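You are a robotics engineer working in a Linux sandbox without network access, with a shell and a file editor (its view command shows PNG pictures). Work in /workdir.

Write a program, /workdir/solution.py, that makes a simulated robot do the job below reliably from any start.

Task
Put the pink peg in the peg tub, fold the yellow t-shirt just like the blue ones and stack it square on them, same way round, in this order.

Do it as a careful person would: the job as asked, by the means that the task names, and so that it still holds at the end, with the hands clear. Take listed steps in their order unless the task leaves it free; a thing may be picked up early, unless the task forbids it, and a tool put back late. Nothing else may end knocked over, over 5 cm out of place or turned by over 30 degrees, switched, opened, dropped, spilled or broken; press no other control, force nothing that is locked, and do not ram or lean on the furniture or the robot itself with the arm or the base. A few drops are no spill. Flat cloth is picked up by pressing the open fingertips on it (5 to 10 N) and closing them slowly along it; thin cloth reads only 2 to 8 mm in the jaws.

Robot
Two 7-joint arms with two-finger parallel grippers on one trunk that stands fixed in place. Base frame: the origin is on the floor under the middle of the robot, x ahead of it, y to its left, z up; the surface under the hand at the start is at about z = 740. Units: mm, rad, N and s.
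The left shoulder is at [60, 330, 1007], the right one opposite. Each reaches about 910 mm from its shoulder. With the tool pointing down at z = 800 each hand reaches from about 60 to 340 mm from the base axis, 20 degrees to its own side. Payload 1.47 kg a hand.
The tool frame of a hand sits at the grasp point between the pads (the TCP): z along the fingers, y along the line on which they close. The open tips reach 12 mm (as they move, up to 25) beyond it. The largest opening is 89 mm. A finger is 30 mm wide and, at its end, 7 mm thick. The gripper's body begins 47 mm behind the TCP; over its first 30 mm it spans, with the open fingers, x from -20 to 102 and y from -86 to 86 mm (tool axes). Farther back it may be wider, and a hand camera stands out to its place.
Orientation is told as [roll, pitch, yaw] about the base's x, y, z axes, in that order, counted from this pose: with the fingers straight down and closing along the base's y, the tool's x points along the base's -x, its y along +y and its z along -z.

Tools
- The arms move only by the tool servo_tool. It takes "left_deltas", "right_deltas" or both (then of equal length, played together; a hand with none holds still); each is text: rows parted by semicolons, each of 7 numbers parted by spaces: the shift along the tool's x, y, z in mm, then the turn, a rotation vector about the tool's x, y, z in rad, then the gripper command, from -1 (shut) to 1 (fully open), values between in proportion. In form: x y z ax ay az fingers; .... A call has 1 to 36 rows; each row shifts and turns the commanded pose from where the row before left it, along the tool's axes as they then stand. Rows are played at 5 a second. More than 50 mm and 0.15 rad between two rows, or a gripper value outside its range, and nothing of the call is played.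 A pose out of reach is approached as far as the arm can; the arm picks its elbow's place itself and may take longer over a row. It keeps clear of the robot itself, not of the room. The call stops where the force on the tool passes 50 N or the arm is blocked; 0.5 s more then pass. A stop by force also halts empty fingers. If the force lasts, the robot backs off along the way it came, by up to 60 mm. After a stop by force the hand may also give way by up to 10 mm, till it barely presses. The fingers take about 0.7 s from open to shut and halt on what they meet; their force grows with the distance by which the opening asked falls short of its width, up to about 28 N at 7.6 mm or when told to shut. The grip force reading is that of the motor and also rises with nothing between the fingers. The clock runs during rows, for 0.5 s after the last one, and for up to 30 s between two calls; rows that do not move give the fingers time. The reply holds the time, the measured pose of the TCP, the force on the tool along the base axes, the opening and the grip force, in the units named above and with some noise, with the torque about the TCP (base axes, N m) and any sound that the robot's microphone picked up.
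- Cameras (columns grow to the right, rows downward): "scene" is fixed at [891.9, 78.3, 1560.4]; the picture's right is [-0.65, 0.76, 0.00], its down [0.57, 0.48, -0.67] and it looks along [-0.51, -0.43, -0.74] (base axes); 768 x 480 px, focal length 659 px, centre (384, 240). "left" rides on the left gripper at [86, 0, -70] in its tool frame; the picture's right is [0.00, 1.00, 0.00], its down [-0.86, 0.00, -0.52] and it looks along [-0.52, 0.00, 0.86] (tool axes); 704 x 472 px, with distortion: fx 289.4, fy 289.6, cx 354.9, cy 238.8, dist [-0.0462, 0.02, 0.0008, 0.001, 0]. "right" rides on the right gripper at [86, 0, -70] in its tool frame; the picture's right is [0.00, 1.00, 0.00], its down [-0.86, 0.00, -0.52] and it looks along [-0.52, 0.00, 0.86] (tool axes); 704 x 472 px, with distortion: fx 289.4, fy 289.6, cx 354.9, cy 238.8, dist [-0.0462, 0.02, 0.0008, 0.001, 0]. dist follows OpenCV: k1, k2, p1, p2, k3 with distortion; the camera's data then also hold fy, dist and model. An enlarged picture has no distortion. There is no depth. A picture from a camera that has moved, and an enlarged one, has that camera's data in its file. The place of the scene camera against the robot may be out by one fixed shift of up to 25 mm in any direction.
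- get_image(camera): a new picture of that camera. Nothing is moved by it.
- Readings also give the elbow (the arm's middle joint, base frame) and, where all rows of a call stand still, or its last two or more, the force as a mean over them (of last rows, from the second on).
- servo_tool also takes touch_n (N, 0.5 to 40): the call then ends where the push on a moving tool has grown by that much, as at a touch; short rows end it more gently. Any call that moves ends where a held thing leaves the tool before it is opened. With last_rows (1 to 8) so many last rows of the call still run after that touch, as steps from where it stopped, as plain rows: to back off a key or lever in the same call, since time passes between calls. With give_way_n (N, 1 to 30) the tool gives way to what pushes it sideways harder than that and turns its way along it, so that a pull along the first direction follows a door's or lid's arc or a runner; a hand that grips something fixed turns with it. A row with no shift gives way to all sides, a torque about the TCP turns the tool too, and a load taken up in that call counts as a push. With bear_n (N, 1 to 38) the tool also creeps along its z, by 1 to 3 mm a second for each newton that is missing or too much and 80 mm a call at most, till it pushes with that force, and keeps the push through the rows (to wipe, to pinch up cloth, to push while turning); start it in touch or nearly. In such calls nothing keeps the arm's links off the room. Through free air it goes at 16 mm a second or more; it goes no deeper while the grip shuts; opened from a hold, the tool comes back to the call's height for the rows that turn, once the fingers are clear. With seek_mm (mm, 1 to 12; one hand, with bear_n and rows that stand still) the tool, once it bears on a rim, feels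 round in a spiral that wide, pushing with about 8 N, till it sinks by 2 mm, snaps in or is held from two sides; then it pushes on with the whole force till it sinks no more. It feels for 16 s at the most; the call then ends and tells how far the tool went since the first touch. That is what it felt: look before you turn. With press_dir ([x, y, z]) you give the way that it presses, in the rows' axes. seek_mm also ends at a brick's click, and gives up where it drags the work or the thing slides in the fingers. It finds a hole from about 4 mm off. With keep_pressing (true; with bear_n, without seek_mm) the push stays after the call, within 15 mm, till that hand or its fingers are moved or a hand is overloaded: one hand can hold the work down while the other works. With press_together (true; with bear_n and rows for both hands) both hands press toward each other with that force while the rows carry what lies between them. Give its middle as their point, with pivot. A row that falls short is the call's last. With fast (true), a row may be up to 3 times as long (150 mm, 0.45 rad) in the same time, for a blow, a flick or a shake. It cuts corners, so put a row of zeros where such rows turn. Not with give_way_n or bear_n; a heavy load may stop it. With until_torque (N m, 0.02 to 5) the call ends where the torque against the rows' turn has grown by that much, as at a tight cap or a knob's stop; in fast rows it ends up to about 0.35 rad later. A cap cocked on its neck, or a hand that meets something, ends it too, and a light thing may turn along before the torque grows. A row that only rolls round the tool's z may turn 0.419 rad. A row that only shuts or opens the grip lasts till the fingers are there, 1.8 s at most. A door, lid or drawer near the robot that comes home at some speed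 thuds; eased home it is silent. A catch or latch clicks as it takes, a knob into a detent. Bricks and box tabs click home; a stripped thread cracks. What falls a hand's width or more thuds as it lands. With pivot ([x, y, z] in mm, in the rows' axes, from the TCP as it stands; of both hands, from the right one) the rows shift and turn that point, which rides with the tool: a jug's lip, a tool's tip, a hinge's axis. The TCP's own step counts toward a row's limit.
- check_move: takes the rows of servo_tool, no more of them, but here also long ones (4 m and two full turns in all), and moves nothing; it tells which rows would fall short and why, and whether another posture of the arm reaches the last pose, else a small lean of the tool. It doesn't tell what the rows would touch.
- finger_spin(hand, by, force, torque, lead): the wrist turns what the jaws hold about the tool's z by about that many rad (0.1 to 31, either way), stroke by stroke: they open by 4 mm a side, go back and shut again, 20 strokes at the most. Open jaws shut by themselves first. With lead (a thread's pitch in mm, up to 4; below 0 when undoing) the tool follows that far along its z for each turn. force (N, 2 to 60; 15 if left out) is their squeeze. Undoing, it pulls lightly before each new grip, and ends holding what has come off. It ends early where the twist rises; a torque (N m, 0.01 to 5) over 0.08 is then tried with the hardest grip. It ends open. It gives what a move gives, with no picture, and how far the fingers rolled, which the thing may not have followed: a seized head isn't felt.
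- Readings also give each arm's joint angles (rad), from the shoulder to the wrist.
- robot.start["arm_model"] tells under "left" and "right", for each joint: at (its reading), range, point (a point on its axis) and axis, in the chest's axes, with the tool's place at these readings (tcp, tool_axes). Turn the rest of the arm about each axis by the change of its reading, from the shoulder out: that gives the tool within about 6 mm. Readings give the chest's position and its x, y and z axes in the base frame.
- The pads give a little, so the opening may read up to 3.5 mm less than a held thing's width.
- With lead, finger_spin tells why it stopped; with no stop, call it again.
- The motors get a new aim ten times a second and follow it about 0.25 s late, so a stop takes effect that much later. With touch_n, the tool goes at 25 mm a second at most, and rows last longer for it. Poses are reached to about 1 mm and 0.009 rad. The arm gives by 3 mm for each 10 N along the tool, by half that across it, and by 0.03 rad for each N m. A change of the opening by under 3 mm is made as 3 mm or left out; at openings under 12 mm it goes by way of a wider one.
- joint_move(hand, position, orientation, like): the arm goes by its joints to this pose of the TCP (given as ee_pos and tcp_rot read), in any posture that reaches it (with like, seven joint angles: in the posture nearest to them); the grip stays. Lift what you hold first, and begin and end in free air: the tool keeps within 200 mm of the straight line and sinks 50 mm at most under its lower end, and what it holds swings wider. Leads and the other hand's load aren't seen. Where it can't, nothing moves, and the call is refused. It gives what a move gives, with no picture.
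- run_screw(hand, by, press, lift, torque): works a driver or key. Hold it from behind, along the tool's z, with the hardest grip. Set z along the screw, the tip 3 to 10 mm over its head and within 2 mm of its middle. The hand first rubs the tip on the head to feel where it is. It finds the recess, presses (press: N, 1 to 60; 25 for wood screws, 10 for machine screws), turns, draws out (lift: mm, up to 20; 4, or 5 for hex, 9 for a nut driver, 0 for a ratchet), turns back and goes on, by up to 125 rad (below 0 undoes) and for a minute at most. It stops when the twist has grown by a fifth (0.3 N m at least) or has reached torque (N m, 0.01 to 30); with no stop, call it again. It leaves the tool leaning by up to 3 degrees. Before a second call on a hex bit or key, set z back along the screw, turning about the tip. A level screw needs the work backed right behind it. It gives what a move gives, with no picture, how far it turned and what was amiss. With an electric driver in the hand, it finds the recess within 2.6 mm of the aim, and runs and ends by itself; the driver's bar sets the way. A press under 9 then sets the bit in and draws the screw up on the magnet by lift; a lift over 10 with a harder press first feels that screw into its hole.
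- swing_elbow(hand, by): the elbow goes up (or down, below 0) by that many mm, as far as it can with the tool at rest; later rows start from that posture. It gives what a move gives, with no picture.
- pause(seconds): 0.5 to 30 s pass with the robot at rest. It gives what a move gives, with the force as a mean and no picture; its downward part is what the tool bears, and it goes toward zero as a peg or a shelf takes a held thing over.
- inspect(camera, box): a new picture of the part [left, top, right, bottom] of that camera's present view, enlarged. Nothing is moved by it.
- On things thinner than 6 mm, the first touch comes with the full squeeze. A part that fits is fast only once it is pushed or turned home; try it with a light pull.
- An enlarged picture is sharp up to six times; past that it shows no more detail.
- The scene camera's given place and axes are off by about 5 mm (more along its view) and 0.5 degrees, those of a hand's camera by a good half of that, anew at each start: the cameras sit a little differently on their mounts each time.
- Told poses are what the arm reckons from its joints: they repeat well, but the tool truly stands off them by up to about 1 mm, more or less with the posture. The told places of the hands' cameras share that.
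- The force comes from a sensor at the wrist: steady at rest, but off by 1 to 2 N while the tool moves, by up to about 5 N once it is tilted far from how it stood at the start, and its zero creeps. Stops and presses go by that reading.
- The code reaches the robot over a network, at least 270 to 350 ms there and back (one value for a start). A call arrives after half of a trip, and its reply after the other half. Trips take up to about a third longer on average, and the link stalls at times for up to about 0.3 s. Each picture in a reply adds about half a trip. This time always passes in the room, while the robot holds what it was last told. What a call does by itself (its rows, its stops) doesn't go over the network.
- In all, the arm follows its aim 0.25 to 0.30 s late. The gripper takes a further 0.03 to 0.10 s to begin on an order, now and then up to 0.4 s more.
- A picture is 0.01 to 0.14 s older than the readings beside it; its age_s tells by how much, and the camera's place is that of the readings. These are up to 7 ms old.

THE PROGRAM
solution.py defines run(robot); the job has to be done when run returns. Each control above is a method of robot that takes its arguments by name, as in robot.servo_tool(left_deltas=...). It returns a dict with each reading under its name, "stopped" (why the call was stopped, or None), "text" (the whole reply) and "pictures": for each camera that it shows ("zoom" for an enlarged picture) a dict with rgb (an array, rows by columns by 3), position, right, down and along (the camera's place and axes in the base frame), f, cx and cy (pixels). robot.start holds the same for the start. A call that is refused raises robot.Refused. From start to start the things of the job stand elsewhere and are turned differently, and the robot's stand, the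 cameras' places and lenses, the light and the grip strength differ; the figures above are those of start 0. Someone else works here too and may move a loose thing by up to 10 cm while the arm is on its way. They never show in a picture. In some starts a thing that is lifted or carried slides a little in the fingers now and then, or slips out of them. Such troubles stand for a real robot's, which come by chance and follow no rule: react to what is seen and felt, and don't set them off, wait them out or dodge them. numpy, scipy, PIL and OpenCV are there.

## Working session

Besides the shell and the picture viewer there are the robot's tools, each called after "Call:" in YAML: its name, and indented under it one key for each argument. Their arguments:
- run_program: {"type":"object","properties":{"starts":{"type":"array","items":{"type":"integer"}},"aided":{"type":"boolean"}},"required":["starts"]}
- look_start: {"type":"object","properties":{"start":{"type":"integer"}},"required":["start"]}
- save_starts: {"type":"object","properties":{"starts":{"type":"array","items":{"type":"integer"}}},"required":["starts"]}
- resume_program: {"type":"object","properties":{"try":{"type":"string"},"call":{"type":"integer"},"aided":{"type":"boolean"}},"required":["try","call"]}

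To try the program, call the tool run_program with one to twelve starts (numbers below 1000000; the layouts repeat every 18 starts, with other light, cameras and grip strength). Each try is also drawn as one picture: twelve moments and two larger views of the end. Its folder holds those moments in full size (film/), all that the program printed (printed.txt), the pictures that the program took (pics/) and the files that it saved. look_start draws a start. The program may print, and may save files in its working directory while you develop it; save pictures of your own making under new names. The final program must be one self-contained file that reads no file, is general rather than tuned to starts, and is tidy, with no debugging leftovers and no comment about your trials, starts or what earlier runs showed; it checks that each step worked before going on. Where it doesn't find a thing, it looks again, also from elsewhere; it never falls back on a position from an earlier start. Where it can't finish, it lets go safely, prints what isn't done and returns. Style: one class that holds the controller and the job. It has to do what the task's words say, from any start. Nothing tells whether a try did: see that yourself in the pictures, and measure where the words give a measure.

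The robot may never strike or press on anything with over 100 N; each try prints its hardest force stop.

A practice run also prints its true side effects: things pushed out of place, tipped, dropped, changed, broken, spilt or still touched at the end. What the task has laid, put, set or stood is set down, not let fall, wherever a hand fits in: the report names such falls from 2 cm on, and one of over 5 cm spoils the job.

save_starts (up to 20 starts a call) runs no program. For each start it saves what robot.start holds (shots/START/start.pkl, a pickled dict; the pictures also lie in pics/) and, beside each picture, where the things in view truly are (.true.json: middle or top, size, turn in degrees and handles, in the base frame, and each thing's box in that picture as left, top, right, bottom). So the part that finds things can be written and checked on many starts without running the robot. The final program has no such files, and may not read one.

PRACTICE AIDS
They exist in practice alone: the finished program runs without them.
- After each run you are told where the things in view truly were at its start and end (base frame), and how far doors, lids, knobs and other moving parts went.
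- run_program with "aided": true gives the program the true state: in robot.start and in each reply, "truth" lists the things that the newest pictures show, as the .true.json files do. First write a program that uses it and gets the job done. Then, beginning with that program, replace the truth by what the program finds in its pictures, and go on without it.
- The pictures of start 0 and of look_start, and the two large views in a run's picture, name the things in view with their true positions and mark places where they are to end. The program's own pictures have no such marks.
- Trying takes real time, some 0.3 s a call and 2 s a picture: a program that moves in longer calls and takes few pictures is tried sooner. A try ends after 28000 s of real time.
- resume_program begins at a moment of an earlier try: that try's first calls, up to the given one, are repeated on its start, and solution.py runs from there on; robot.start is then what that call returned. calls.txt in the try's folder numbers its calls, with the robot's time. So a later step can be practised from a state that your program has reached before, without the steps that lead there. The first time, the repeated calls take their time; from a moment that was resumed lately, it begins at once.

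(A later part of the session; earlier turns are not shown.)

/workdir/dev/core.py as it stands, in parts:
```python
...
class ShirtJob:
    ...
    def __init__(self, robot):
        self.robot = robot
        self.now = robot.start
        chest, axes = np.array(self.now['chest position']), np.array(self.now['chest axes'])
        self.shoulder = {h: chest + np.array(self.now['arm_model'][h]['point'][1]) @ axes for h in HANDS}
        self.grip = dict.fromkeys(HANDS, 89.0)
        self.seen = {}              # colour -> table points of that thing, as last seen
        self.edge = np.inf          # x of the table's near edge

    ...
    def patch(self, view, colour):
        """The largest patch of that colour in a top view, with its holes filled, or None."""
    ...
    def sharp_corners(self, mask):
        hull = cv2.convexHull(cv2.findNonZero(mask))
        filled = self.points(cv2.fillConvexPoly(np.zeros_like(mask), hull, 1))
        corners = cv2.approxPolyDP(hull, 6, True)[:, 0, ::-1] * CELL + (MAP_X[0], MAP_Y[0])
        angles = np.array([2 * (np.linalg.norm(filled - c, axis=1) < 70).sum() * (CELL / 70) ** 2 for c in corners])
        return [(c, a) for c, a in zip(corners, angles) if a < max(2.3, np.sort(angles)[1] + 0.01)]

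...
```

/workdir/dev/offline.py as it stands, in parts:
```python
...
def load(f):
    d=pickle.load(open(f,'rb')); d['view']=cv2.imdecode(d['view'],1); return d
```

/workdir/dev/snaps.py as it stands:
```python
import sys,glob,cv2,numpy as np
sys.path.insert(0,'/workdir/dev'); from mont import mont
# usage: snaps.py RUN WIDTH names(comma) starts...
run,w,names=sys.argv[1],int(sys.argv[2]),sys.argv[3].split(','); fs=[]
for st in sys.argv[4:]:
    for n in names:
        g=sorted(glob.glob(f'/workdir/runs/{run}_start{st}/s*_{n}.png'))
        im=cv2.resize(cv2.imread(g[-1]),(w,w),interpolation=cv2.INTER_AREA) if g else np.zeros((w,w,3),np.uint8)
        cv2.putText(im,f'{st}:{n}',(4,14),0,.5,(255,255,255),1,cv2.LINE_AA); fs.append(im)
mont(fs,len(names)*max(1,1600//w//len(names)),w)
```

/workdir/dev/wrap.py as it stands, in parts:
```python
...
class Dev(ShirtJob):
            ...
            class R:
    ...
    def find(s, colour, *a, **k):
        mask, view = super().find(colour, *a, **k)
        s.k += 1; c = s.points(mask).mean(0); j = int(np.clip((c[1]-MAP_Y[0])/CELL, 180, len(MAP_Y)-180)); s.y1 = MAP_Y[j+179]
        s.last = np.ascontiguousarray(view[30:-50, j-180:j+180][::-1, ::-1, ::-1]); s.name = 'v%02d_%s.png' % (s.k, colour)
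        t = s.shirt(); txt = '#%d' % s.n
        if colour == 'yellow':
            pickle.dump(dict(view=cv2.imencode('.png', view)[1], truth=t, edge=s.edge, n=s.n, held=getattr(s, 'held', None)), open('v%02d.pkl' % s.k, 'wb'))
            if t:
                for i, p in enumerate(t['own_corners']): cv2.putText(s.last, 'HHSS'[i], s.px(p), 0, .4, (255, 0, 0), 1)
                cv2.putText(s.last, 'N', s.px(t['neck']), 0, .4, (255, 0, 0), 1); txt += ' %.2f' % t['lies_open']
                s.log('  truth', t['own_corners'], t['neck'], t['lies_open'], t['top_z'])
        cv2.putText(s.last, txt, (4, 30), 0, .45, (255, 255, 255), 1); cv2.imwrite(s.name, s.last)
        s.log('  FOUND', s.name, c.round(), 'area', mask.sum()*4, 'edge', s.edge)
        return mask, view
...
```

View /tmp/m.png

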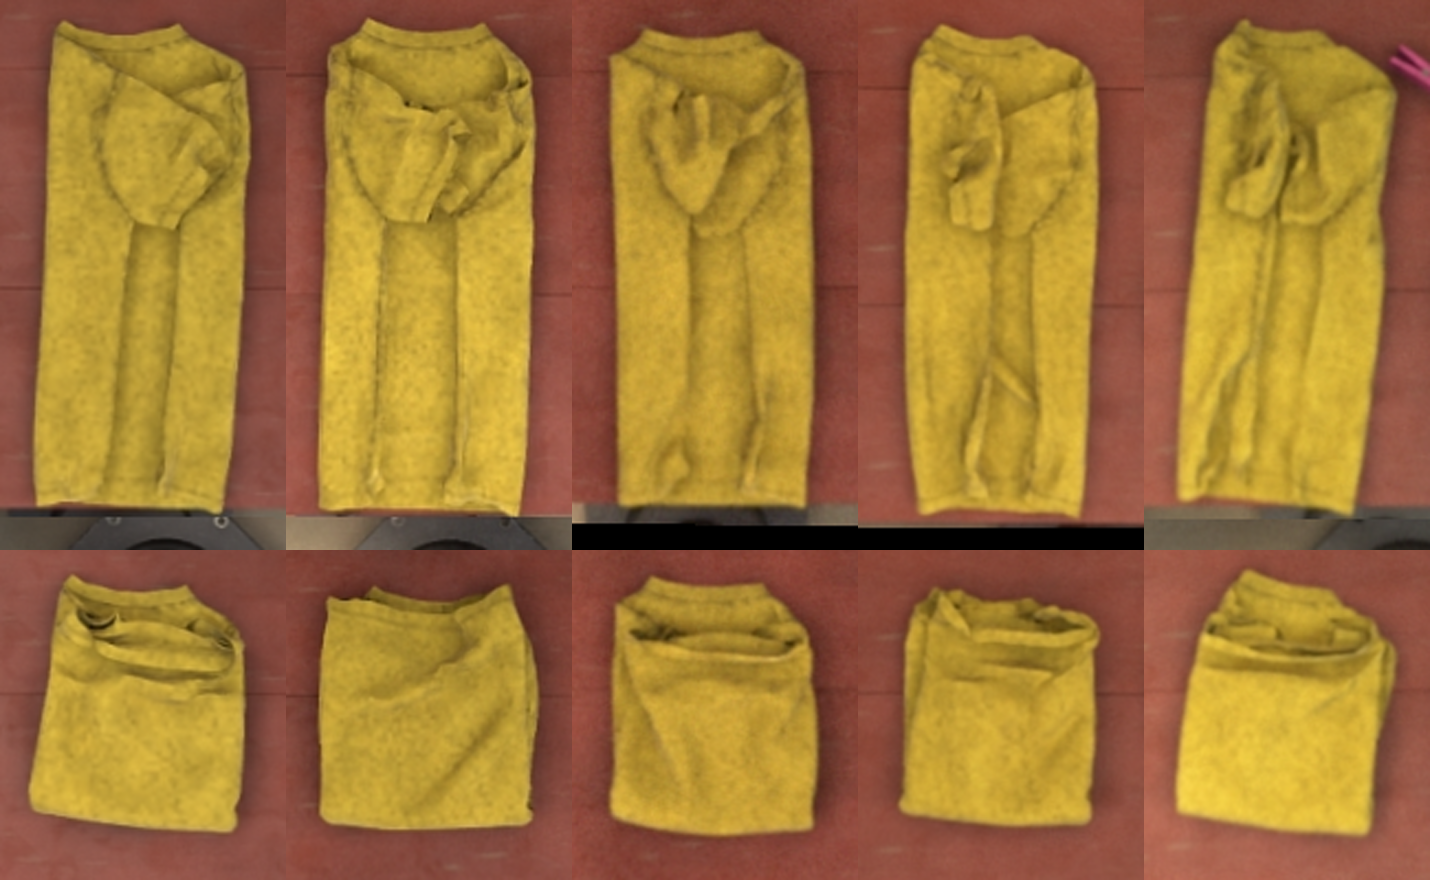

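```bash
cd /workdir; grep -m1 -B3 "stops so far" runs/014_start25/log.txt | cut -c1-330; echo; sed -n 10,50p runs/014_start29/log.txt | cut -c1-30,80-260; python3 - <<'E'
import sys; sys.path.insert(0,'dev'); from offline import *
print(np.round(R.start['arm_model']['left']['range'],2).tolist())
d=load('runs/014_start24/v08.pkl'); m=J.patch(d['view'],'yellow'); print([(c.round().tolist(),round(a,2)) for c,a in J.sharp_corners(m)], d['truth']['own_corners'])
E
python3 dev/snaps.py 014 400 hang,flung 23 31 33 25
```

```text
#26 servo 62/49 [510 462 990] f[ 0.   0.2 -0.1] w88.8 j[-0.1 -0.  -0.1 -0.3] [ 643 -237  853] f[-0.2 -0.5 -0.6] w60.1 j[ 0.2  0.5 -0.   1.1] 
#28 servo 66/51 [511 462 990] f[0.1 0.3 0. ] w88.8 j[-0.1 -0.  -0.1 -0.3] [ 627 -220  853] f[ 0.  -0.3  0.1] w60.1 j[ 0.2  0.4 -0.   1.1] 
#30 servo 71/53 [511 462 990] f[ 0.1  0.5 -0.1] w88.8 j[-0.1 -0.  -0.1 -0.3] [ 629 -224  853] f[ 0.1  0.  -0.4] w60.1 j[ 0.2  0.4 -0.   1.1] 
#32 servo 76/55 [511 462 990] f[-0.1  0.1 -0.1] w88.8 j[-0.1 -0.  -0.1 -0.3] [ 629 -223  779] f[ 0.4 -0.1  0.5] w42.0 j[ 0.2  0.6 -0.   1.1] ['stops so far: 1, the hardest at 50 N', 'stopped in row 3 (right hand): the force on the tool passed its limit at 50 N (the readings are from after the stop); the commanded pose is now the

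#8 joint 20/17 [ 618  131 1205[ 509 -462  991] f[ 0.1 -0.1 -0.1] w88.8 j[-0.1 -0.  -0.2 -0.3] 
  FOUND v03_pink.png [748. 132
#10 joint 24/20 [704 152 927] 509 -462  991] f[ 0.2 -0.2 -0.1] w88.8 j[-0.1 -0.  -0.2 -0.3] 
#11 servo 26/21 [726 142 851] 509 -462  991] f[ 0.1  0.  -0.3] w88.8 j[-0.1 -0.  -0.2 -0.3] 
#13 servo 29/23 [756 128 776] 509 -462  991] f[ 0.1 -0.2 -0.2] w88.8 j[-0.1 -0.  -0.2 -0.3] 
#14 servo 31/26 [756 129 746] 509 -462  991] f[ 0.4 -0.5 -0.2] w88.8 j[-0.1 -0.  -0.2 -0.3] 
#15 servo 33/27 [756 129 746]  -462  991] f[ 0.4 -0.4 -0.2] w88.8 j[-0.1 -0.  -0.2 -0.3] 
#16 servo 36/29 [717 145 905] 509 -462  991] f[ 0.2 -0.3  0. ] w88.8 j[-0.1 -0.  -0.2 -0.3] 
#17 servo 41/32 [ 635 -138  89[ 509 -462  991] f[ 0.5 -0.1 -0.1] w88.8 j[-0.1 -0.  -0.2 -0.3] ['heard: thud', 'stopped in row 9 (left hand): the held thing left the tool; the commanded pose is now the measured o
#19 servo 44/34 [ 636 -136  90[ 509 -462  991] f[ 0.5  0.1 -0.1] w88.8 j[-0.1 -0.  -0.2 -0.3] 
#21 servo 48/36 [ 665 -204  80[ 509 -462  991] f[ 0.2 -0.3 -0.3] w88.8 j[-0.1 -0.  -0.2 -0.3] 
#22 servo 52/40 [ 666 -206  75[ 509 -462  991] f[ 0.5  0.1 -0.1] w88.8 j[-0.1 -0.  -0.2 -0.3] 
#23 servo 55/43 [ 640 -147  89 [ 509 -462  991] f[0.5 0.  0. ] w88.8 j[-0.1 -0.  -0.2 -0.3] 
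#24 joint 58/45 [509 462 990] 509 -461  991] f[ 0.3 -0.1 -0.2] w88.8 j[-0.1 -0.  -0.2 -0.3] 
#25 joint 60/48 [510 462 990] 607 -196 1205] f[0.3 0.2 0.3] w88.8 j[ 0.3  0.2 -0.1  0.3] 
  FOUND v04_green.png [ 655. -
#27 joint 64/50 [510 462 990] 617 -127 1205] f[ 0.4  0.1 -0.1] w88.8 j[ 0.5  0.2 -0.1  0.4] 
  FOUND v05_pink.png [ 719. -1
#29 joint 69/54 [510 462 990] 719 -125  933] f[ 0.4 -0.1 -0.3] w88.8 j[0.3 1.  0.  0.7] 
#30 servo 70/55 [510 462 990] 719 -124  855] f[ 0.4 -0.2  0.5] w60.1 j[0.3 0.9 0.  0.7] 
#32 servo 74/57 [510 462 990] 719 -126  774] f[ 1.  -0.1  3.3] w42.0 j[0.3 1.  0.  0.7] 
#33 servo 75/58 [510 462 990] 719 -126  774] f[0.4 0.2 1.5] w42.0 j[0.3 1.  0.  0.7] ['stopped in row 2 (right hand): touch']
#34 servo 78/60 [510 462 990] 719 -126  775] f[ 0.9 -0.1  1.6] w0.0 j[0.3 1.  0.  0.7] 
#35 servo 81/62 [510 462 990] 720 -125  905] f[ 0.5  0.1 -0.2] w0.0 j[0.3 0.9 0.  0.7] 
  TROUBLE the peg is not in th
#36 servo 84/65 [510 462 990] 718 -126  949] f[ 0.5 -0.1 -0.5] w35.9 j[0.3 1.1 0.  0.7] ['right hand out of reach, approached as far as the arm can: row 3 (row 3: the arm is stretched; short by 34.0 mm and 0.0 r
#37 joint 87/67 [510 462 990] 601 -204 1204] f[ 0.5  0.2 -0.1] w35.9 j[ 0.3  0.1 -0.   0.3] 
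#38 servo 88/69 [510 462 990] 601 -204 1205] f[ 0.6  0.5 -0.2] w88.4 j[ 0.3  0.1 -0.   0.3] 
  FOUND v06_green.png [ 664. -
#40 joint 92/71 [510 462 990] 620 -120 1205] f[ 0.8  0.  -0.4] w88.8 j[ 0.5  0.2 -0.1  0.4] 
  FOUND v07_pink.png [ 722. -1
#42 joint 96/74 [511 462 990] 721 -118  932] f[-0.1 -0.1 -0.6] w88.4 j[ 0.3  1.  -0.1  0.8] 
#43 servo 97/75 [510 462 990] 722 -119  854] f[0.6 0.1 0.5] w59.6 j[ 0.3  1.  -0.1  0.9] 
#45 servo 101/77 [510 462 990] 723 -118  774] f[ 1.  -0.4  3.5] w41.6 j[ 0.3  1.  -0.1  0.8] 
#46 servo 103/78 [510 462 990] 722 -117  774] f[0.3 0.6 1.4] w41.6 j[ 0.3  1.  -0.1  0.8] ['stopped in row 3 (right hand): touch']
#47 servo 105/80 [510 462 990] 722 -118  775] f[ 0.1 -0.5  2. ] w0.0 j[ 0.3  1.  -0.1  0.8] 
#48 servo 108/82 [510 462 990] 723 -118  875] f[ 0.5 -0.1  0. ] w0.0 j[ 0.3  0.9 -0.1  0.9] ['stopped in row 4 (right hand): the held thing left the tool; the commanded pose is now the measured one']
  TROUBLE a move fell short (s the tool; the commanded pose is now the measured one)
#49 servo 110/84 [510 462 990] 722 -118  940] f[ 0.2  0.2 -0.1] w35.9 j[ 0.3  1.  -0.   0.9] ['right hand out of reach, approached as far as the arm can: row 3 (row 3: the arm is stretched; short by 12.0 mm and 
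#50 joint 113/86 [510 462 990] 610 -184 1205] f[ 0.9  0.4 -0.1] w35.9 j[ 0.3  0.2 -0.   0.3] 
#51 servo 114/87 [510 462 990] 610 -184 1205] f[0.3 0.3 0.1] w88.8 j[ 0.3  0.2 -0.   0.3] 
[[-3.05, 3.05], [-2.02, 2.06], [-3.05, 3.05], [-0.05, 3.16], [-3.05, 3.05], [-1.66, 3.11], [-3.05, 3.05]]
[([394.0, 470.0], np.float64(1.78)), ([646.0, 346.0], np.float64(2.09)), ([372.0, 444.0], np.float64(2.12))] [[558.0, 243.0, 756.0], [405.0, 467.0, 745.0], [645.0, 339.0, 743.0], [411.0, 28.0, 759.0]]
```

View /tmp/m.png

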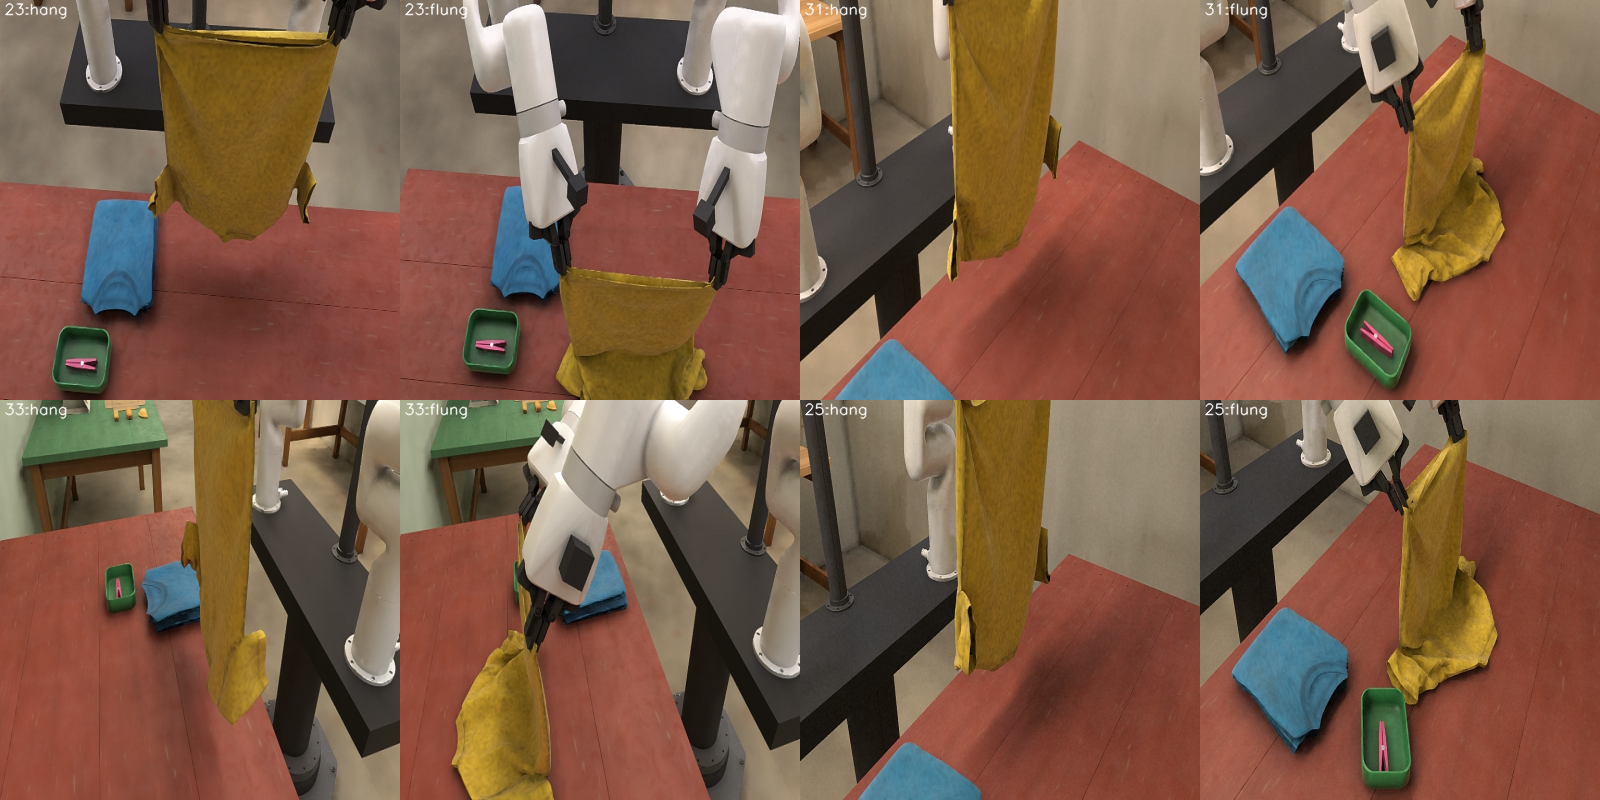

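```bash
cd /workdir; sed -n '/def peg_pose/,/def take_peg/p' dev/core.py; sed -n '/def take_peg/,/for _/p' dev/core.py; cat > dev/ed.py <<'E'
import re
class Ed:
    def __init__(s,f='/workdir/dev/core.py'): s.f=f; s.s=open(f).read()
    def span(s,name):
        m=re.search(r'    def %s\(.*?(?=\n    def |\n    @static|\n    # -----|\n\ndef |\Z)'%name,s.s,re.S); assert m,name
        return m.start(),m.end()
    def rep(s,name,new):
        a,b=s.span(name); s.s=s.s[:a]+(new.strip('\n')+'\n' if new.strip() else '')+s.s[b+(0 if new.strip() else 1):]
    def sub(s,a,b,n=1):
        assert s.s.count(a)==n or n==0 and a in s.s,(a,s.s.count(a)); s.s=s.s.replace(a,b)
    def save(s): open(s.f,'w').write(s.s)
E
```

```text
    def peg_pose(self, hand, box, freedom, least_tilt=0.0):
        return self.pinch_pose(hand, box[0], box[1] + PI / 2, freedom, TABLE + 3, least_tilt)

    @staticmethod
    def tilt(pose):
        return np.linalg.norm(pose[4:])

    def plan_peg(self, peg):
        """The hand and the pose to take the peg with, tilted much as it will have to be at the tub."""
        options = []
        for hand in HANDS:
            goal = self.peg_pose(hand, self.box(self.seen['green']), 0.5)
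            pose = self.peg_pose(hand, peg, 0.6, 0 if goal is None else self.tilt(goal) - 0.2)
            if pose is not None:
                distance = np.linalg.norm(peg[0] - self.shoulder[hand][:2])
                options.append((self.tilt(pose) + (goal is None) + distance / 5000, hand, pose))
        if not options:
            raise RuntimeError('the peg is out of reach')
        return min(options)[1:]

    def take_peg(self):
    def take_peg(self):
        peg = self.box(self.seen['pink'])
        for _ in range(5):
```

```bash
cd /workdir; wc -l dev/*.py; cat dev/ed.py; sed -n 1,420p dev/core.py
```

```text
   14 dev/colstat.py
  761 dev/core.py
  719 dev/core_013.py
   11 dev/ed.py
   49 dev/exp.py
   24 dev/geo.py
  124 dev/lib.py
   12 dev/mont.py
    9 dev/offline.py
   11 dev/seq.py
   10 dev/snaps.py
   71 dev/wrap.py
 1815 total
import re
class Ed:
    def __init__(s,f='/workdir/dev/core.py'): s.f=f; s.s=open(f).read()
    def span(s,name):
        m=re.search(r'    def %s\(.*?(?=\n    def |\n    @static|\n    # -----|\n\ndef |\Z)'%name,s.s,re.S); assert m,name
        return m.start(),m.end()
    def rep(s,name,new):
        a,b=s.span(name); s.s=s.s[:a]+(new.strip('\n')+'\n' if new.strip() else '')+s.s[b+(0 if new.strip() else 1):]
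    def sub(s,a,b,n=1):
        assert s.s.count(a)==n or n==0 and a in s.s,(a,s.s.count(a)); s.s=s.s.replace(a,b)
    def save(s): open(s.f,'w').write(s.s)
"""Puts the peg in its tub, then spreads, folds and stacks the yellow t-shirt."""
import itertools

import cv2
import numpy as np
from scipy.spatial.transform import Rotation

PI = np.pi
LEFT, RIGHT = HANDS = ('left', 'right')
TABLE = 740.0                       # height of the table top
TIP = 24.3                          # from the TCP to the tips of nearly shut fingers
REACH = 634.0                       # longest distance from shoulder to wrist that is asked for
DOWN = np.diag([-1.0, 1.0, -1.0])   # tool axes at zero roll, pitch and yaw
UP = np.array([0, 0, 1.0, 0, 0, 0])
CELL = 2.0                          # the table map: rows run along x, columns along y
MAP_X, MAP_Y = np.arange(200, 1100, CELL), np.arange(-1000, 1000, CELL)
HUES = {'yellow': (30, 75, 115), 'green': (85, 170, 60), 'blue': (180, 240, 75),
        'pink': (295, 354, 80), 'red': (357, 384, 80)}      # hue from, hue to, least saturation
LEAST_AREA = {'yellow': 6000, 'green': 3500, 'blue': 15000, 'pink': 350, 'red': 40000}
BODY, LENGTH = 312.0, 442.0         # width and length of the spread shirt's body


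class ShirtJob:
    """A pose is (x, y, z of the fingertips, yaw, lean toward x, lean toward y)."""

    def __init__(self, robot):
        self.robot = robot
        self.now = robot.start
        chest, axes = np.array(self.now['chest position']), np.array(self.now['chest axes'])
        self.shoulder = {h: chest + np.array(self.now['arm_model'][h]['point'][1]) @ axes for h in HANDS}
        self.grip = dict.fromkeys(HANDS, 89.0)
        self.seen = {}              # colour -> table points of that thing, as last seen
        self.edge = np.inf          # x of the table's near edge

    # ------------------------------------------------------------------ geometry

    @staticmethod
    def unit(v):
        return np.asarray(v, float) / (np.linalg.norm(v) + 1e-9)

    @staticmethod
    def heading(v):
        return np.arctan2(v[1], v[0])

    @staticmethod
    def along(angle):
        return np.array([np.cos(angle), np.sin(angle)])

    @staticmethod
    def wrap(angle):
        return (angle + PI) % (2 * PI) - PI

    @staticmethod
    def axes(pose):
        lean, yaw = Rotation.from_rotvec([[pose[5], -pose[4], 0], [0, 0, pose[3]]]).as_matrix()
        return lean @ yaw @ DOWN

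    def tcp(self, pose):
        return pose[:3] - TIP * self.axes(pose)[:, 2]

    def bearing(self, hand, xy):
        return self.heading(np.asarray(xy)[:2] - self.shoulder[hand][:2])

    def reaches(self, hand, pose):
        tool = self.axes(pose)[:, 2]
        wrist = pose[:3] - (247 + TIP) * tool - self.shoulder[hand]
        depth = wrist @ tool
        return np.hypot(depth, np.linalg.norm(wrist - depth * tool) - 76) < REACH

    def leaning(self, hand, xy, z, yaw=PI, most=1.5):
        """The pose that leans away from the shoulder as little as the reach asks, or None."""
        bearing = self.bearing(hand, xy)
        yaw = bearing + PI + np.clip(yaw - bearing - PI, -2.3, 2.3)
        for lean in np.arange(0, most + 0.01, 0.05):
            pose = np.array([*xy, z, yaw, *(lean * self.along(bearing))])
            if self.reaches(hand, pose):
                return pose
        return None

    def shifted(self, hand, pose, shift, height):
        moved = pose + np.array([*shift, height, 0, 0, 0])
        return moved if self.reaches(hand, moved) else self.leaning(hand, moved[:2], moved[2], pose[3])

    def hover(self, hand, pose, height):
        return self.shifted(hand, pose, (0, 0), height)

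    def backed(self, pose, distance):
        return pose - np.array([*(distance * self.axes(pose)[:, 2]), 0, 0, 0])

    def pinch_pose(self, hand, xy, closing, freedom=1.5, z=TABLE + 3, least_tilt=0.0):
        """A pose with the fingertips at xy that closes about along the given heading, or None."""
        options = []
        bearing = self.bearing(hand, xy)
        for turn in np.arange(-freedom, freedom + 0.01, 0.1):
            yaw = bearing + PI / 2 + (closing + turn - bearing - PI) % PI
            outward, across = -self.along(yaw), self.along(yaw + PI / 2)
            for roll in (0, 0.15 * np.sign(across @ self.along(bearing))):
                for tilt in np.arange(max(least_tilt, 0), 0.71, 0.05):
                    pose = np.array([*(xy + min(10, 80 * tilt) * outward), z + 10 * np.sin(tilt), yaw,
                                     *(tilt * outward + roll * across)])
                    if self.reaches(hand, pose + 30 * UP):
                        options.append((0.5 * turn ** 2 + tilt ** 2 + 0.3 * tilt + abs(roll), len(options), pose))
                        break
        return min(options)[2] if options else None

    # ------------------------------------------------------------------ moving

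    def call(self, tool, **arguments):
        try:
            reply = getattr(self.robot, tool)(**arguments)
        except self.robot.Refused as refusal:
            raise RuntimeError(f'{tool} was refused: {refusal}') from None
        if 'left_ee_pos' in reply:
            self.now = reply
        return reply

    def pose(self, hand):
        axes = Rotation.from_euler('xyz', self.now[hand + '_tcp_rot']).as_matrix() @ DOWN
        tips = np.array(self.now[hand + '_ee_pos']) + TIP * axes[:, 2]
        lean = self.unit(axes[:2, 2]) * np.arccos(np.clip(-axes[2, 2], -1, 1))
        yaw = self.heading(-(Rotation.from_rotvec([-lean[1], lean[0], 0]).as_matrix() @ axes)[:2, 0])
        wrist = self.now[hand + '_joint angles'][6] * (1 if hand == LEFT else -1)
        near = self.bearing(hand, tips) + PI + wrist
        return np.array([*tips, near + self.wrap(yaw - near), *lean])

    def row(self, start, end, width):
        axes = self.axes(start)
        shift = axes.T @ (self.tcp(end) - self.tcp(start))
        turn = Rotation.from_matrix(axes.T @ self.axes(end)).as_rotvec()
        return ' '.join(f'{v:.4f}' for v in (*shift, *turn, np.clip(2 * width / 89 - 1, -1, 1)))

    def move(self, *steps, hands=None, **options):
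        """Plays steps: dicts with a pose for each hand that moves, and 'grip' (mm), 'pace' (mm a row), 'rows'."""
        hands = hands or [h for h in HANDS if any(h in step for step in steps)]
        at = {h: self.pose(h) for h in hands}
        rows = {h: [] for h in hands}
        for step in steps:
            if any(step.get(h, 0) is None for h in hands):
                raise RuntimeError('a pose is out of reach')
            change = {h: step.get(h, at[h]) - at[h] for h in hands}
            count = step.get('rows', 1)
            for d in change.values():
                lean = np.linalg.norm(d[4:])
                count = max(count, (np.linalg.norm(d[:3]) + TIP * lean) / step.get('pace', 48),
                            np.hypot(abs(d[3]) + 0.6 * lean, lean) / (0.4 if step.get('pace', 0) > 50 else 0.14))
            count = int(np.ceil(count))
            for h, d in change.items():
                self.grip[h] = step.get('grip', self.grip[h])
                rows[h] += [self.row(at[h] + d * i / count, at[h] + d * (i + 1) / count, self.grip[h])
                            for i in range(count)]
                at[h] = at[h] + d
        feeling = 'touch_n' in options or 'bear_n' in options
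        for first in range(0, len(rows[hands[0]]), 36):
            reply = self.call('servo_tool', **options,
                              **{h + '_deltas': '; '.join(rows[h][first:first + 36]) for h in hands})
            if reply['stopped']:
                break
        if not feeling and any(np.linalg.norm(self.pose(h)[:3] - at[h][:3]) > 15 for h in hands):
            raise RuntimeError(f'a move fell short ({reply["stopped"]})')
        return reply

    def swing(self, hand, pose):
        """Goes through free air by the joints, into the posture with the elbow up."""
        bearing, side = self.bearing(hand, pose), -1 if hand == LEFT else 1
        turn = Rotation.from_matrix(self.axes(pose) @ DOWN).as_euler('xyz')
        self.call('joint_move', hand=hand, position=self.tcp(pose).tolist(), orientation=turn.tolist(),
                  like=[side * bearing, 0.2, 0, 1.6, 0, 1.3, -side * (pose[3] - bearing - PI)])
        if np.linalg.norm(self.pose(hand)[:3] - pose[:3]) > 15:
            raise RuntimeError(f'the {hand} arm did not arrive')

    def park(self, hand):
        pose = self.leaning(hand, (self.shoulder[hand][:2] + (450, 0)) * (1, 1.4), TABLE + 250)
        if np.linalg.norm(self.pose(hand)[:3] - pose[:3]) > 15:
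            self.swing(hand, pose)

    # ------------------------------------------------------------------ seeing

    @staticmethod
    def project(picture, points):
        ray = points - np.array(picture['position'])
        depth = np.maximum(ray @ np.array(picture['along']), 1)
        x, y = ray @ np.array(picture['right']) / depth, ray @ np.array(picture['down']) / depth
        k1, k2, p1, p2, k3 = picture['dist']
        r2 = np.minimum(x * x + y * y, 3)
        gain = 1 + r2 * (k1 + r2 * (k2 + r2 * k3))
        return (picture['cx'] + picture['f'] * (x * gain + 2 * p1 * x * y + p2 * (r2 + 2 * x * x)),
                picture['cy'] + picture['fy'] * (y * gain + 2 * p2 * x * y + p1 * (r2 + 2 * y * y)))

    def top_view(self, picture, z):
        """The picture laid on the map at that height, and the cells that it shows clear of the fingers."""
        grid = np.stack([*np.meshgrid(MAP_X, MAP_Y, indexing='ij'), np.full((len(MAP_X), len(MAP_Y)), z)], -1)
        u, v = (c.astype(np.float32) for c in self.project(picture, grid))
        shown = (u > 1) & (u < picture['rgb'].shape[1] - 2) & (v > 1) & (v < picture['cy'] + 40)
        return cv2.remap(np.ascontiguousarray(picture['rgb']), u, v, cv2.INTER_LINEAR) * shown[..., None], shown

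    @staticmethod
    def disc(radius):
        return cv2.getStructuringElement(cv2.MORPH_ELLIPSE, (2 * radius + 1,) * 2)

    def patch(self, view, colour):
        """The largest patch of that colour in a top view, with its holes filled, or None."""
        hsv = cv2.cvtColor(view, cv2.COLOR_RGB2HSV_FULL)
        low, high, saturation = HUES[colour]
        mask = ((hsv[..., 0] * (360 / 256) - low) % 360 < high - low) & (hsv[..., 1] > saturation) & (hsv[..., 2] > 35)
        mask = cv2.morphologyEx(mask.astype(np.uint8), cv2.MORPH_CLOSE, self.disc(1))
        mask = cv2.morphologyEx(mask, cv2.MORPH_OPEN, self.disc(1))
        outlines = cv2.findContours(mask, cv2.RETR_EXTERNAL, cv2.CHAIN_APPROX_NONE)[0]
        outline = max(outlines, key=cv2.contourArea, default=None)
        if outline is None or cv2.contourArea(outline) * CELL ** 2 < LEAST_AREA[colour]:
            return None
        return cv2.drawContours(np.zeros_like(mask), [outline], 0, 1, -1)

    @staticmethod
    def points(mask):
        return np.argwhere(mask) * CELL + (MAP_X[0], MAP_Y[0])

    @staticmethod
    def outline(mask):
        outline = cv2.findContours(mask, cv2.RETR_EXTERNAL, cv2.CHAIN_APPROX_NONE)[0][0]
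        return outline[:, 0, ::-1] * CELL + (MAP_X[0], MAP_Y[0])

    def cut_off(self, mask, shown):
        return (cv2.dilate(mask, self.disc(2)) > 0) & ~shown

    def remember(self, view, shown):
        for colour in HUES:
            mask = self.patch(view, colour)
            if mask is None:
                continue
            if colour == 'red':
                near = np.percentile(self.points(mask)[:, 0], 0.3)
                beyond = shown[MAP_X < near - 12][-1:, mask.any(0)]
                self.edge = near if beyond.any() else min(self.edge, near)
            elif colour not in self.seen or not self.cut_off(mask, shown).any():
                self.seen[colour] = self.points(mask)

    def view_pose(self, hand, xy):
        """A high pose from which the hand's camera has xy in the middle of what it sees."""
        for z in (465, 420, 360, 300):
            for lean in np.arange(0.3, 0.75, 0.1):
                pose = np.array([0, xy[1], TABLE + z, PI, lean, 0])
                camera = self.axes(pose) @ (86, 0, -70 - TIP)
                pose[0] = max(xy[0] - camera[0] - (z + camera[2]) * np.tan(lean - 0.3), 330)
                if self.reaches(hand, pose):
                    return pose
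        return None

    def look_from_above(self, xy, z):
        hand = LEFT if xy[1] > -60 else RIGHT
        self.park(RIGHT if hand == LEFT else LEFT)
        pose = self.view_pose(hand, np.minimum(xy, (720, 600)))
        if pose is None:
            raise RuntimeError('no view is within reach')
        self.swing(hand, pose)
        if self.grip[hand] < 89:
            self.move({'grip': 89, 'rows': 2}, hands=[hand])
        return self.top_view(self.call('get_image', camera=hand)['pictures'][hand], z)

    def find(self, colour, z=TABLE + 4, near=None):
        """Looks for a thing, first where it is expected, then all over the table; gives its patch and the view."""
        if near is None and colour in self.seen:
            near = self.seen[colour].mean(0)
        sweep = [(x, y) for x in (560, 720) for y in (0, 450, -450)]
        for xy in ([] if near is None else [near]) + sweep:
            view, shown = self.look_from_above(xy, z)
            mask = self.patch(view, colour)
            if mask is not None:
                break
        else:
            raise RuntimeError(f'the {colour} thing is nowhere to be seen')
        for _ in range(2):
            cut = self.cut_off(mask, shown)
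            if cut.any():
                more, more_shown = self.look_from_above((self.points(cut).mean(0) + self.points(mask).mean(0)) / 2, z)
                view, shown = np.where(shown[..., None], view, more), shown | more_shown
                mask = self.patch(view, colour)
        self.remember(view, shown)
        self.seen[colour] = self.points(mask)
        return mask, view

    def box(self, points):
        """Middle, heading of the long side, length and width of the least rectangle round the points."""
        middle, size, angle = cv2.minAreaRect(points.astype(np.float32))
        return np.array(middle), np.radians(angle + 90 * (size[1] > size[0])), max(size), min(size)

    def glance(self, hand, colour, z):
        """Where that thing is in the hand's present view, or None."""
        view, _ = self.top_view(self.call('get_image', camera=hand)['pictures'][hand], z)
        mask = self.patch(view, colour)
        if mask is None:
            return None
        self.seen[colour] = self.points(mask)
        return self.box(self.seen[colour])

    # ------------------------------------------------------------------ the peg

    def peg_in_tub(self):
        tub = self.box(self.points(self.find('green', TABLE + 20)[0]))
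        peg = self.box(self.points(self.find('pink', TABLE + 12)[0]))
        return np.linalg.norm(peg[0] - tub[0]) < tub[3] / 2

    def peg_pose(self, hand, box, freedom, least_tilt=0.0):
        return self.pinch_pose(hand, box[0], box[1] + PI / 2, freedom, TABLE + 3, least_tilt)

    @staticmethod
    def tilt(pose):
        return np.linalg.norm(pose[4:])

    def plan_peg(self, peg):
        """The hand and the pose to take the peg with, tilted much as it will have to be at the tub."""
        options = []
        for hand in HANDS:
            goal = self.peg_pose(hand, self.box(self.seen['green']), 0.5)
            pose = self.peg_pose(hand, peg, 0.6, 0 if goal is None else self.tilt(goal) - 0.2)
            if pose is not None:
                distance = np.linalg.norm(peg[0] - self.shoulder[hand][:2])
                options.append((self.tilt(pose) + (goal is None) + distance / 5000, hand, pose))
        if not options:
            raise RuntimeError('the peg is out of reach')
        return min(options)[1:]

    def take_peg(self):
        peg = self.box(self.seen['pink'])
        for _ in range(5):
            hand, pose = self.plan_peg(peg)
            self.park(RIGHT if hand == LEFT else LEFT)
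            if np.linalg.norm((self.pose(hand) - self.backed(pose, 110)) * (1, 1, 1, 100, 0, 0)) > 60:
                self.swing(hand, self.backed(pose, 190))
            self.move({hand: self.backed(pose, 110), 'grip': 60})
            before, peg = peg, self.glance(hand, 'pink', TABLE + 12)
            if peg is None:
                raise RuntimeError('the peg is no longer where it was')
            if np.linalg.norm(peg[0] - before[0]) < 4 and abs(np.sin(peg[1] - before[1])) < 0.1:
                break
        self.move({hand: pose + 30 * UP, 'grip': 42 + 30 * abs(np.sin(pose[3] - peg[1])), 'rows': 3})
        self.move({hand: pose, 'pace': 5}, touch_n=4)
        self.move({'grip': 0}, hands=[hand])
        self.move({hand: pose + 25 * UP, 'pace': 15}, {hand: self.backed(pose + 25 * UP, 140)})
        if not 7 < self.now[hand + '_grip_width'] < 30:
            raise RuntimeError('the peg is not in the hand')
        return hand, self.tilt(pose)

    def bare_spot(self):
        """A bare place on the table that both hands reach."""
        things = np.vstack([self.seen[c][::20] for c in ('yellow', 'green', 'blue') if c in self.seen])
        spots = [np.array([x, y]) for x in np.arange(self.edge + 70, 660, 30) for y in range(-180, 210, 30)]
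        return max(spots, key=lambda s: min(np.linalg.norm(things - s, axis=1).min(), 60) - abs(s[1]) / 10), 0

    def move_peg(self):
        """Carries the peg to the tub or, where that hand can't get there, to a place for the other hand."""
        hand, tilt = self.take_peg()
        tub = self.box(self.seen['green'])
        for _ in range(4):
            pose = None if tub is None else self.peg_pose(hand, tub, 0.5, tilt - 0.2)
            if pose is None:
                pose = self.peg_pose(hand, self.bare_spot(), 1.5, tilt - 0.2)
                self.move({hand: self.backed(pose, 170), 'pace': 35})
                break
            self.move({hand: self.backed(pose, 170), 'pace': 35})
            before, tub = tub, self.glance(hand, 'green', TABLE + 25)
            if tub is not None and np.linalg.norm(tub[0] - before[0]) < 8:
                break
        self.move({hand: self.hover(hand, pose, 55), 'pace': 30})
        self.move({hand: pose, 'pace': 4}, touch_n=3)
        self.move({'grip': 36, 'rows': 2}, {hand: self.hover(hand, pose, 55), 'pace': 25},
                  {hand: self.backed(pose + 30 * UP, 140)})

    def put_peg_away(self):
        for _ in range(6):
            try:
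                if self.peg_in_tub():
                    return True
                self.move_peg()
            except RuntimeError as trouble:
                self.recover(trouble)
        return False

    # ------------------------------------------------------------------ handling cloth

    def pinch(self, poses, width=36, force=7):
        """Presses the open fingertips on the cloth at these poses and closes them."""
        hands = [h for h in HANDS if h in poses]
        for hand in HANDS:
            self.park(hand)
        self.move({**{h: self.backed(poses[h] + 30 * UP, 140) for h in hands}, 'grip': width},
                  {**{h: poses[h] + 25 * UP for h in hands}, 'pace': 40})
        self.move({**{h: poses[h] - 4 * UP for h in hands}, 'pace': 5}, touch_n=4)
        gap = max(self.pose(h)[2] - poses[h][2] for h in hands) if len(hands) > 1 else 0
        self.move({'rows': 2 + int(max(gap, 0) / 3)}, {'grip': 0}, hands=hands, bear_n=force)
        return {h: self.pose(h) for h in hands}

    def check_hold(self, hands):
        if any(self.now[h + '_grip_width'] < 0.8 for h in hands):
            raise RuntimeError('the cloth is not in the hand')

    def let_go(self, hands, width=36):
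        at = {h: self.pose(h) for h in hands}
        self.move({'grip': width}, {**{h: at[h] + 30 * UP for h in hands}, 'pace': 30},
                  {h: self.backed(at[h] + 40 * UP, 130) for h in hands})

    def recover(self, trouble):
        """Sets down whatever is held, opens and lifts the hands."""
        print('retrying:', trouble)
        try:
            holding = [h for h in HANDS if self.grip[h] == 0 and self.now[h + '_grip_width'] > 0.8]
            if holding:
                at = {h: self.pose(h) for h in holding}
                low = {h: self.leaning(h, (np.clip(at[h][0], self.edge + 80, self.edge + 250), at[h][1]),
                                       min(at[h][2], TABLE + 100), at[h][3]) for h in holding}
                self.move(low)
                self.move({**{h: np.array([*low[h][:2], TABLE + 8, *low[h][3:]]) for h in holding}, 'pace': 5},
                          touch_n=3)
        except RuntimeError:
            pass
        for hand in HANDS:
            try:
                if self.grip[hand] == 0 or self.pose(hand)[2] < TABLE + 160:
                    self.let_go([hand])
            except RuntimeError:
                pass
```

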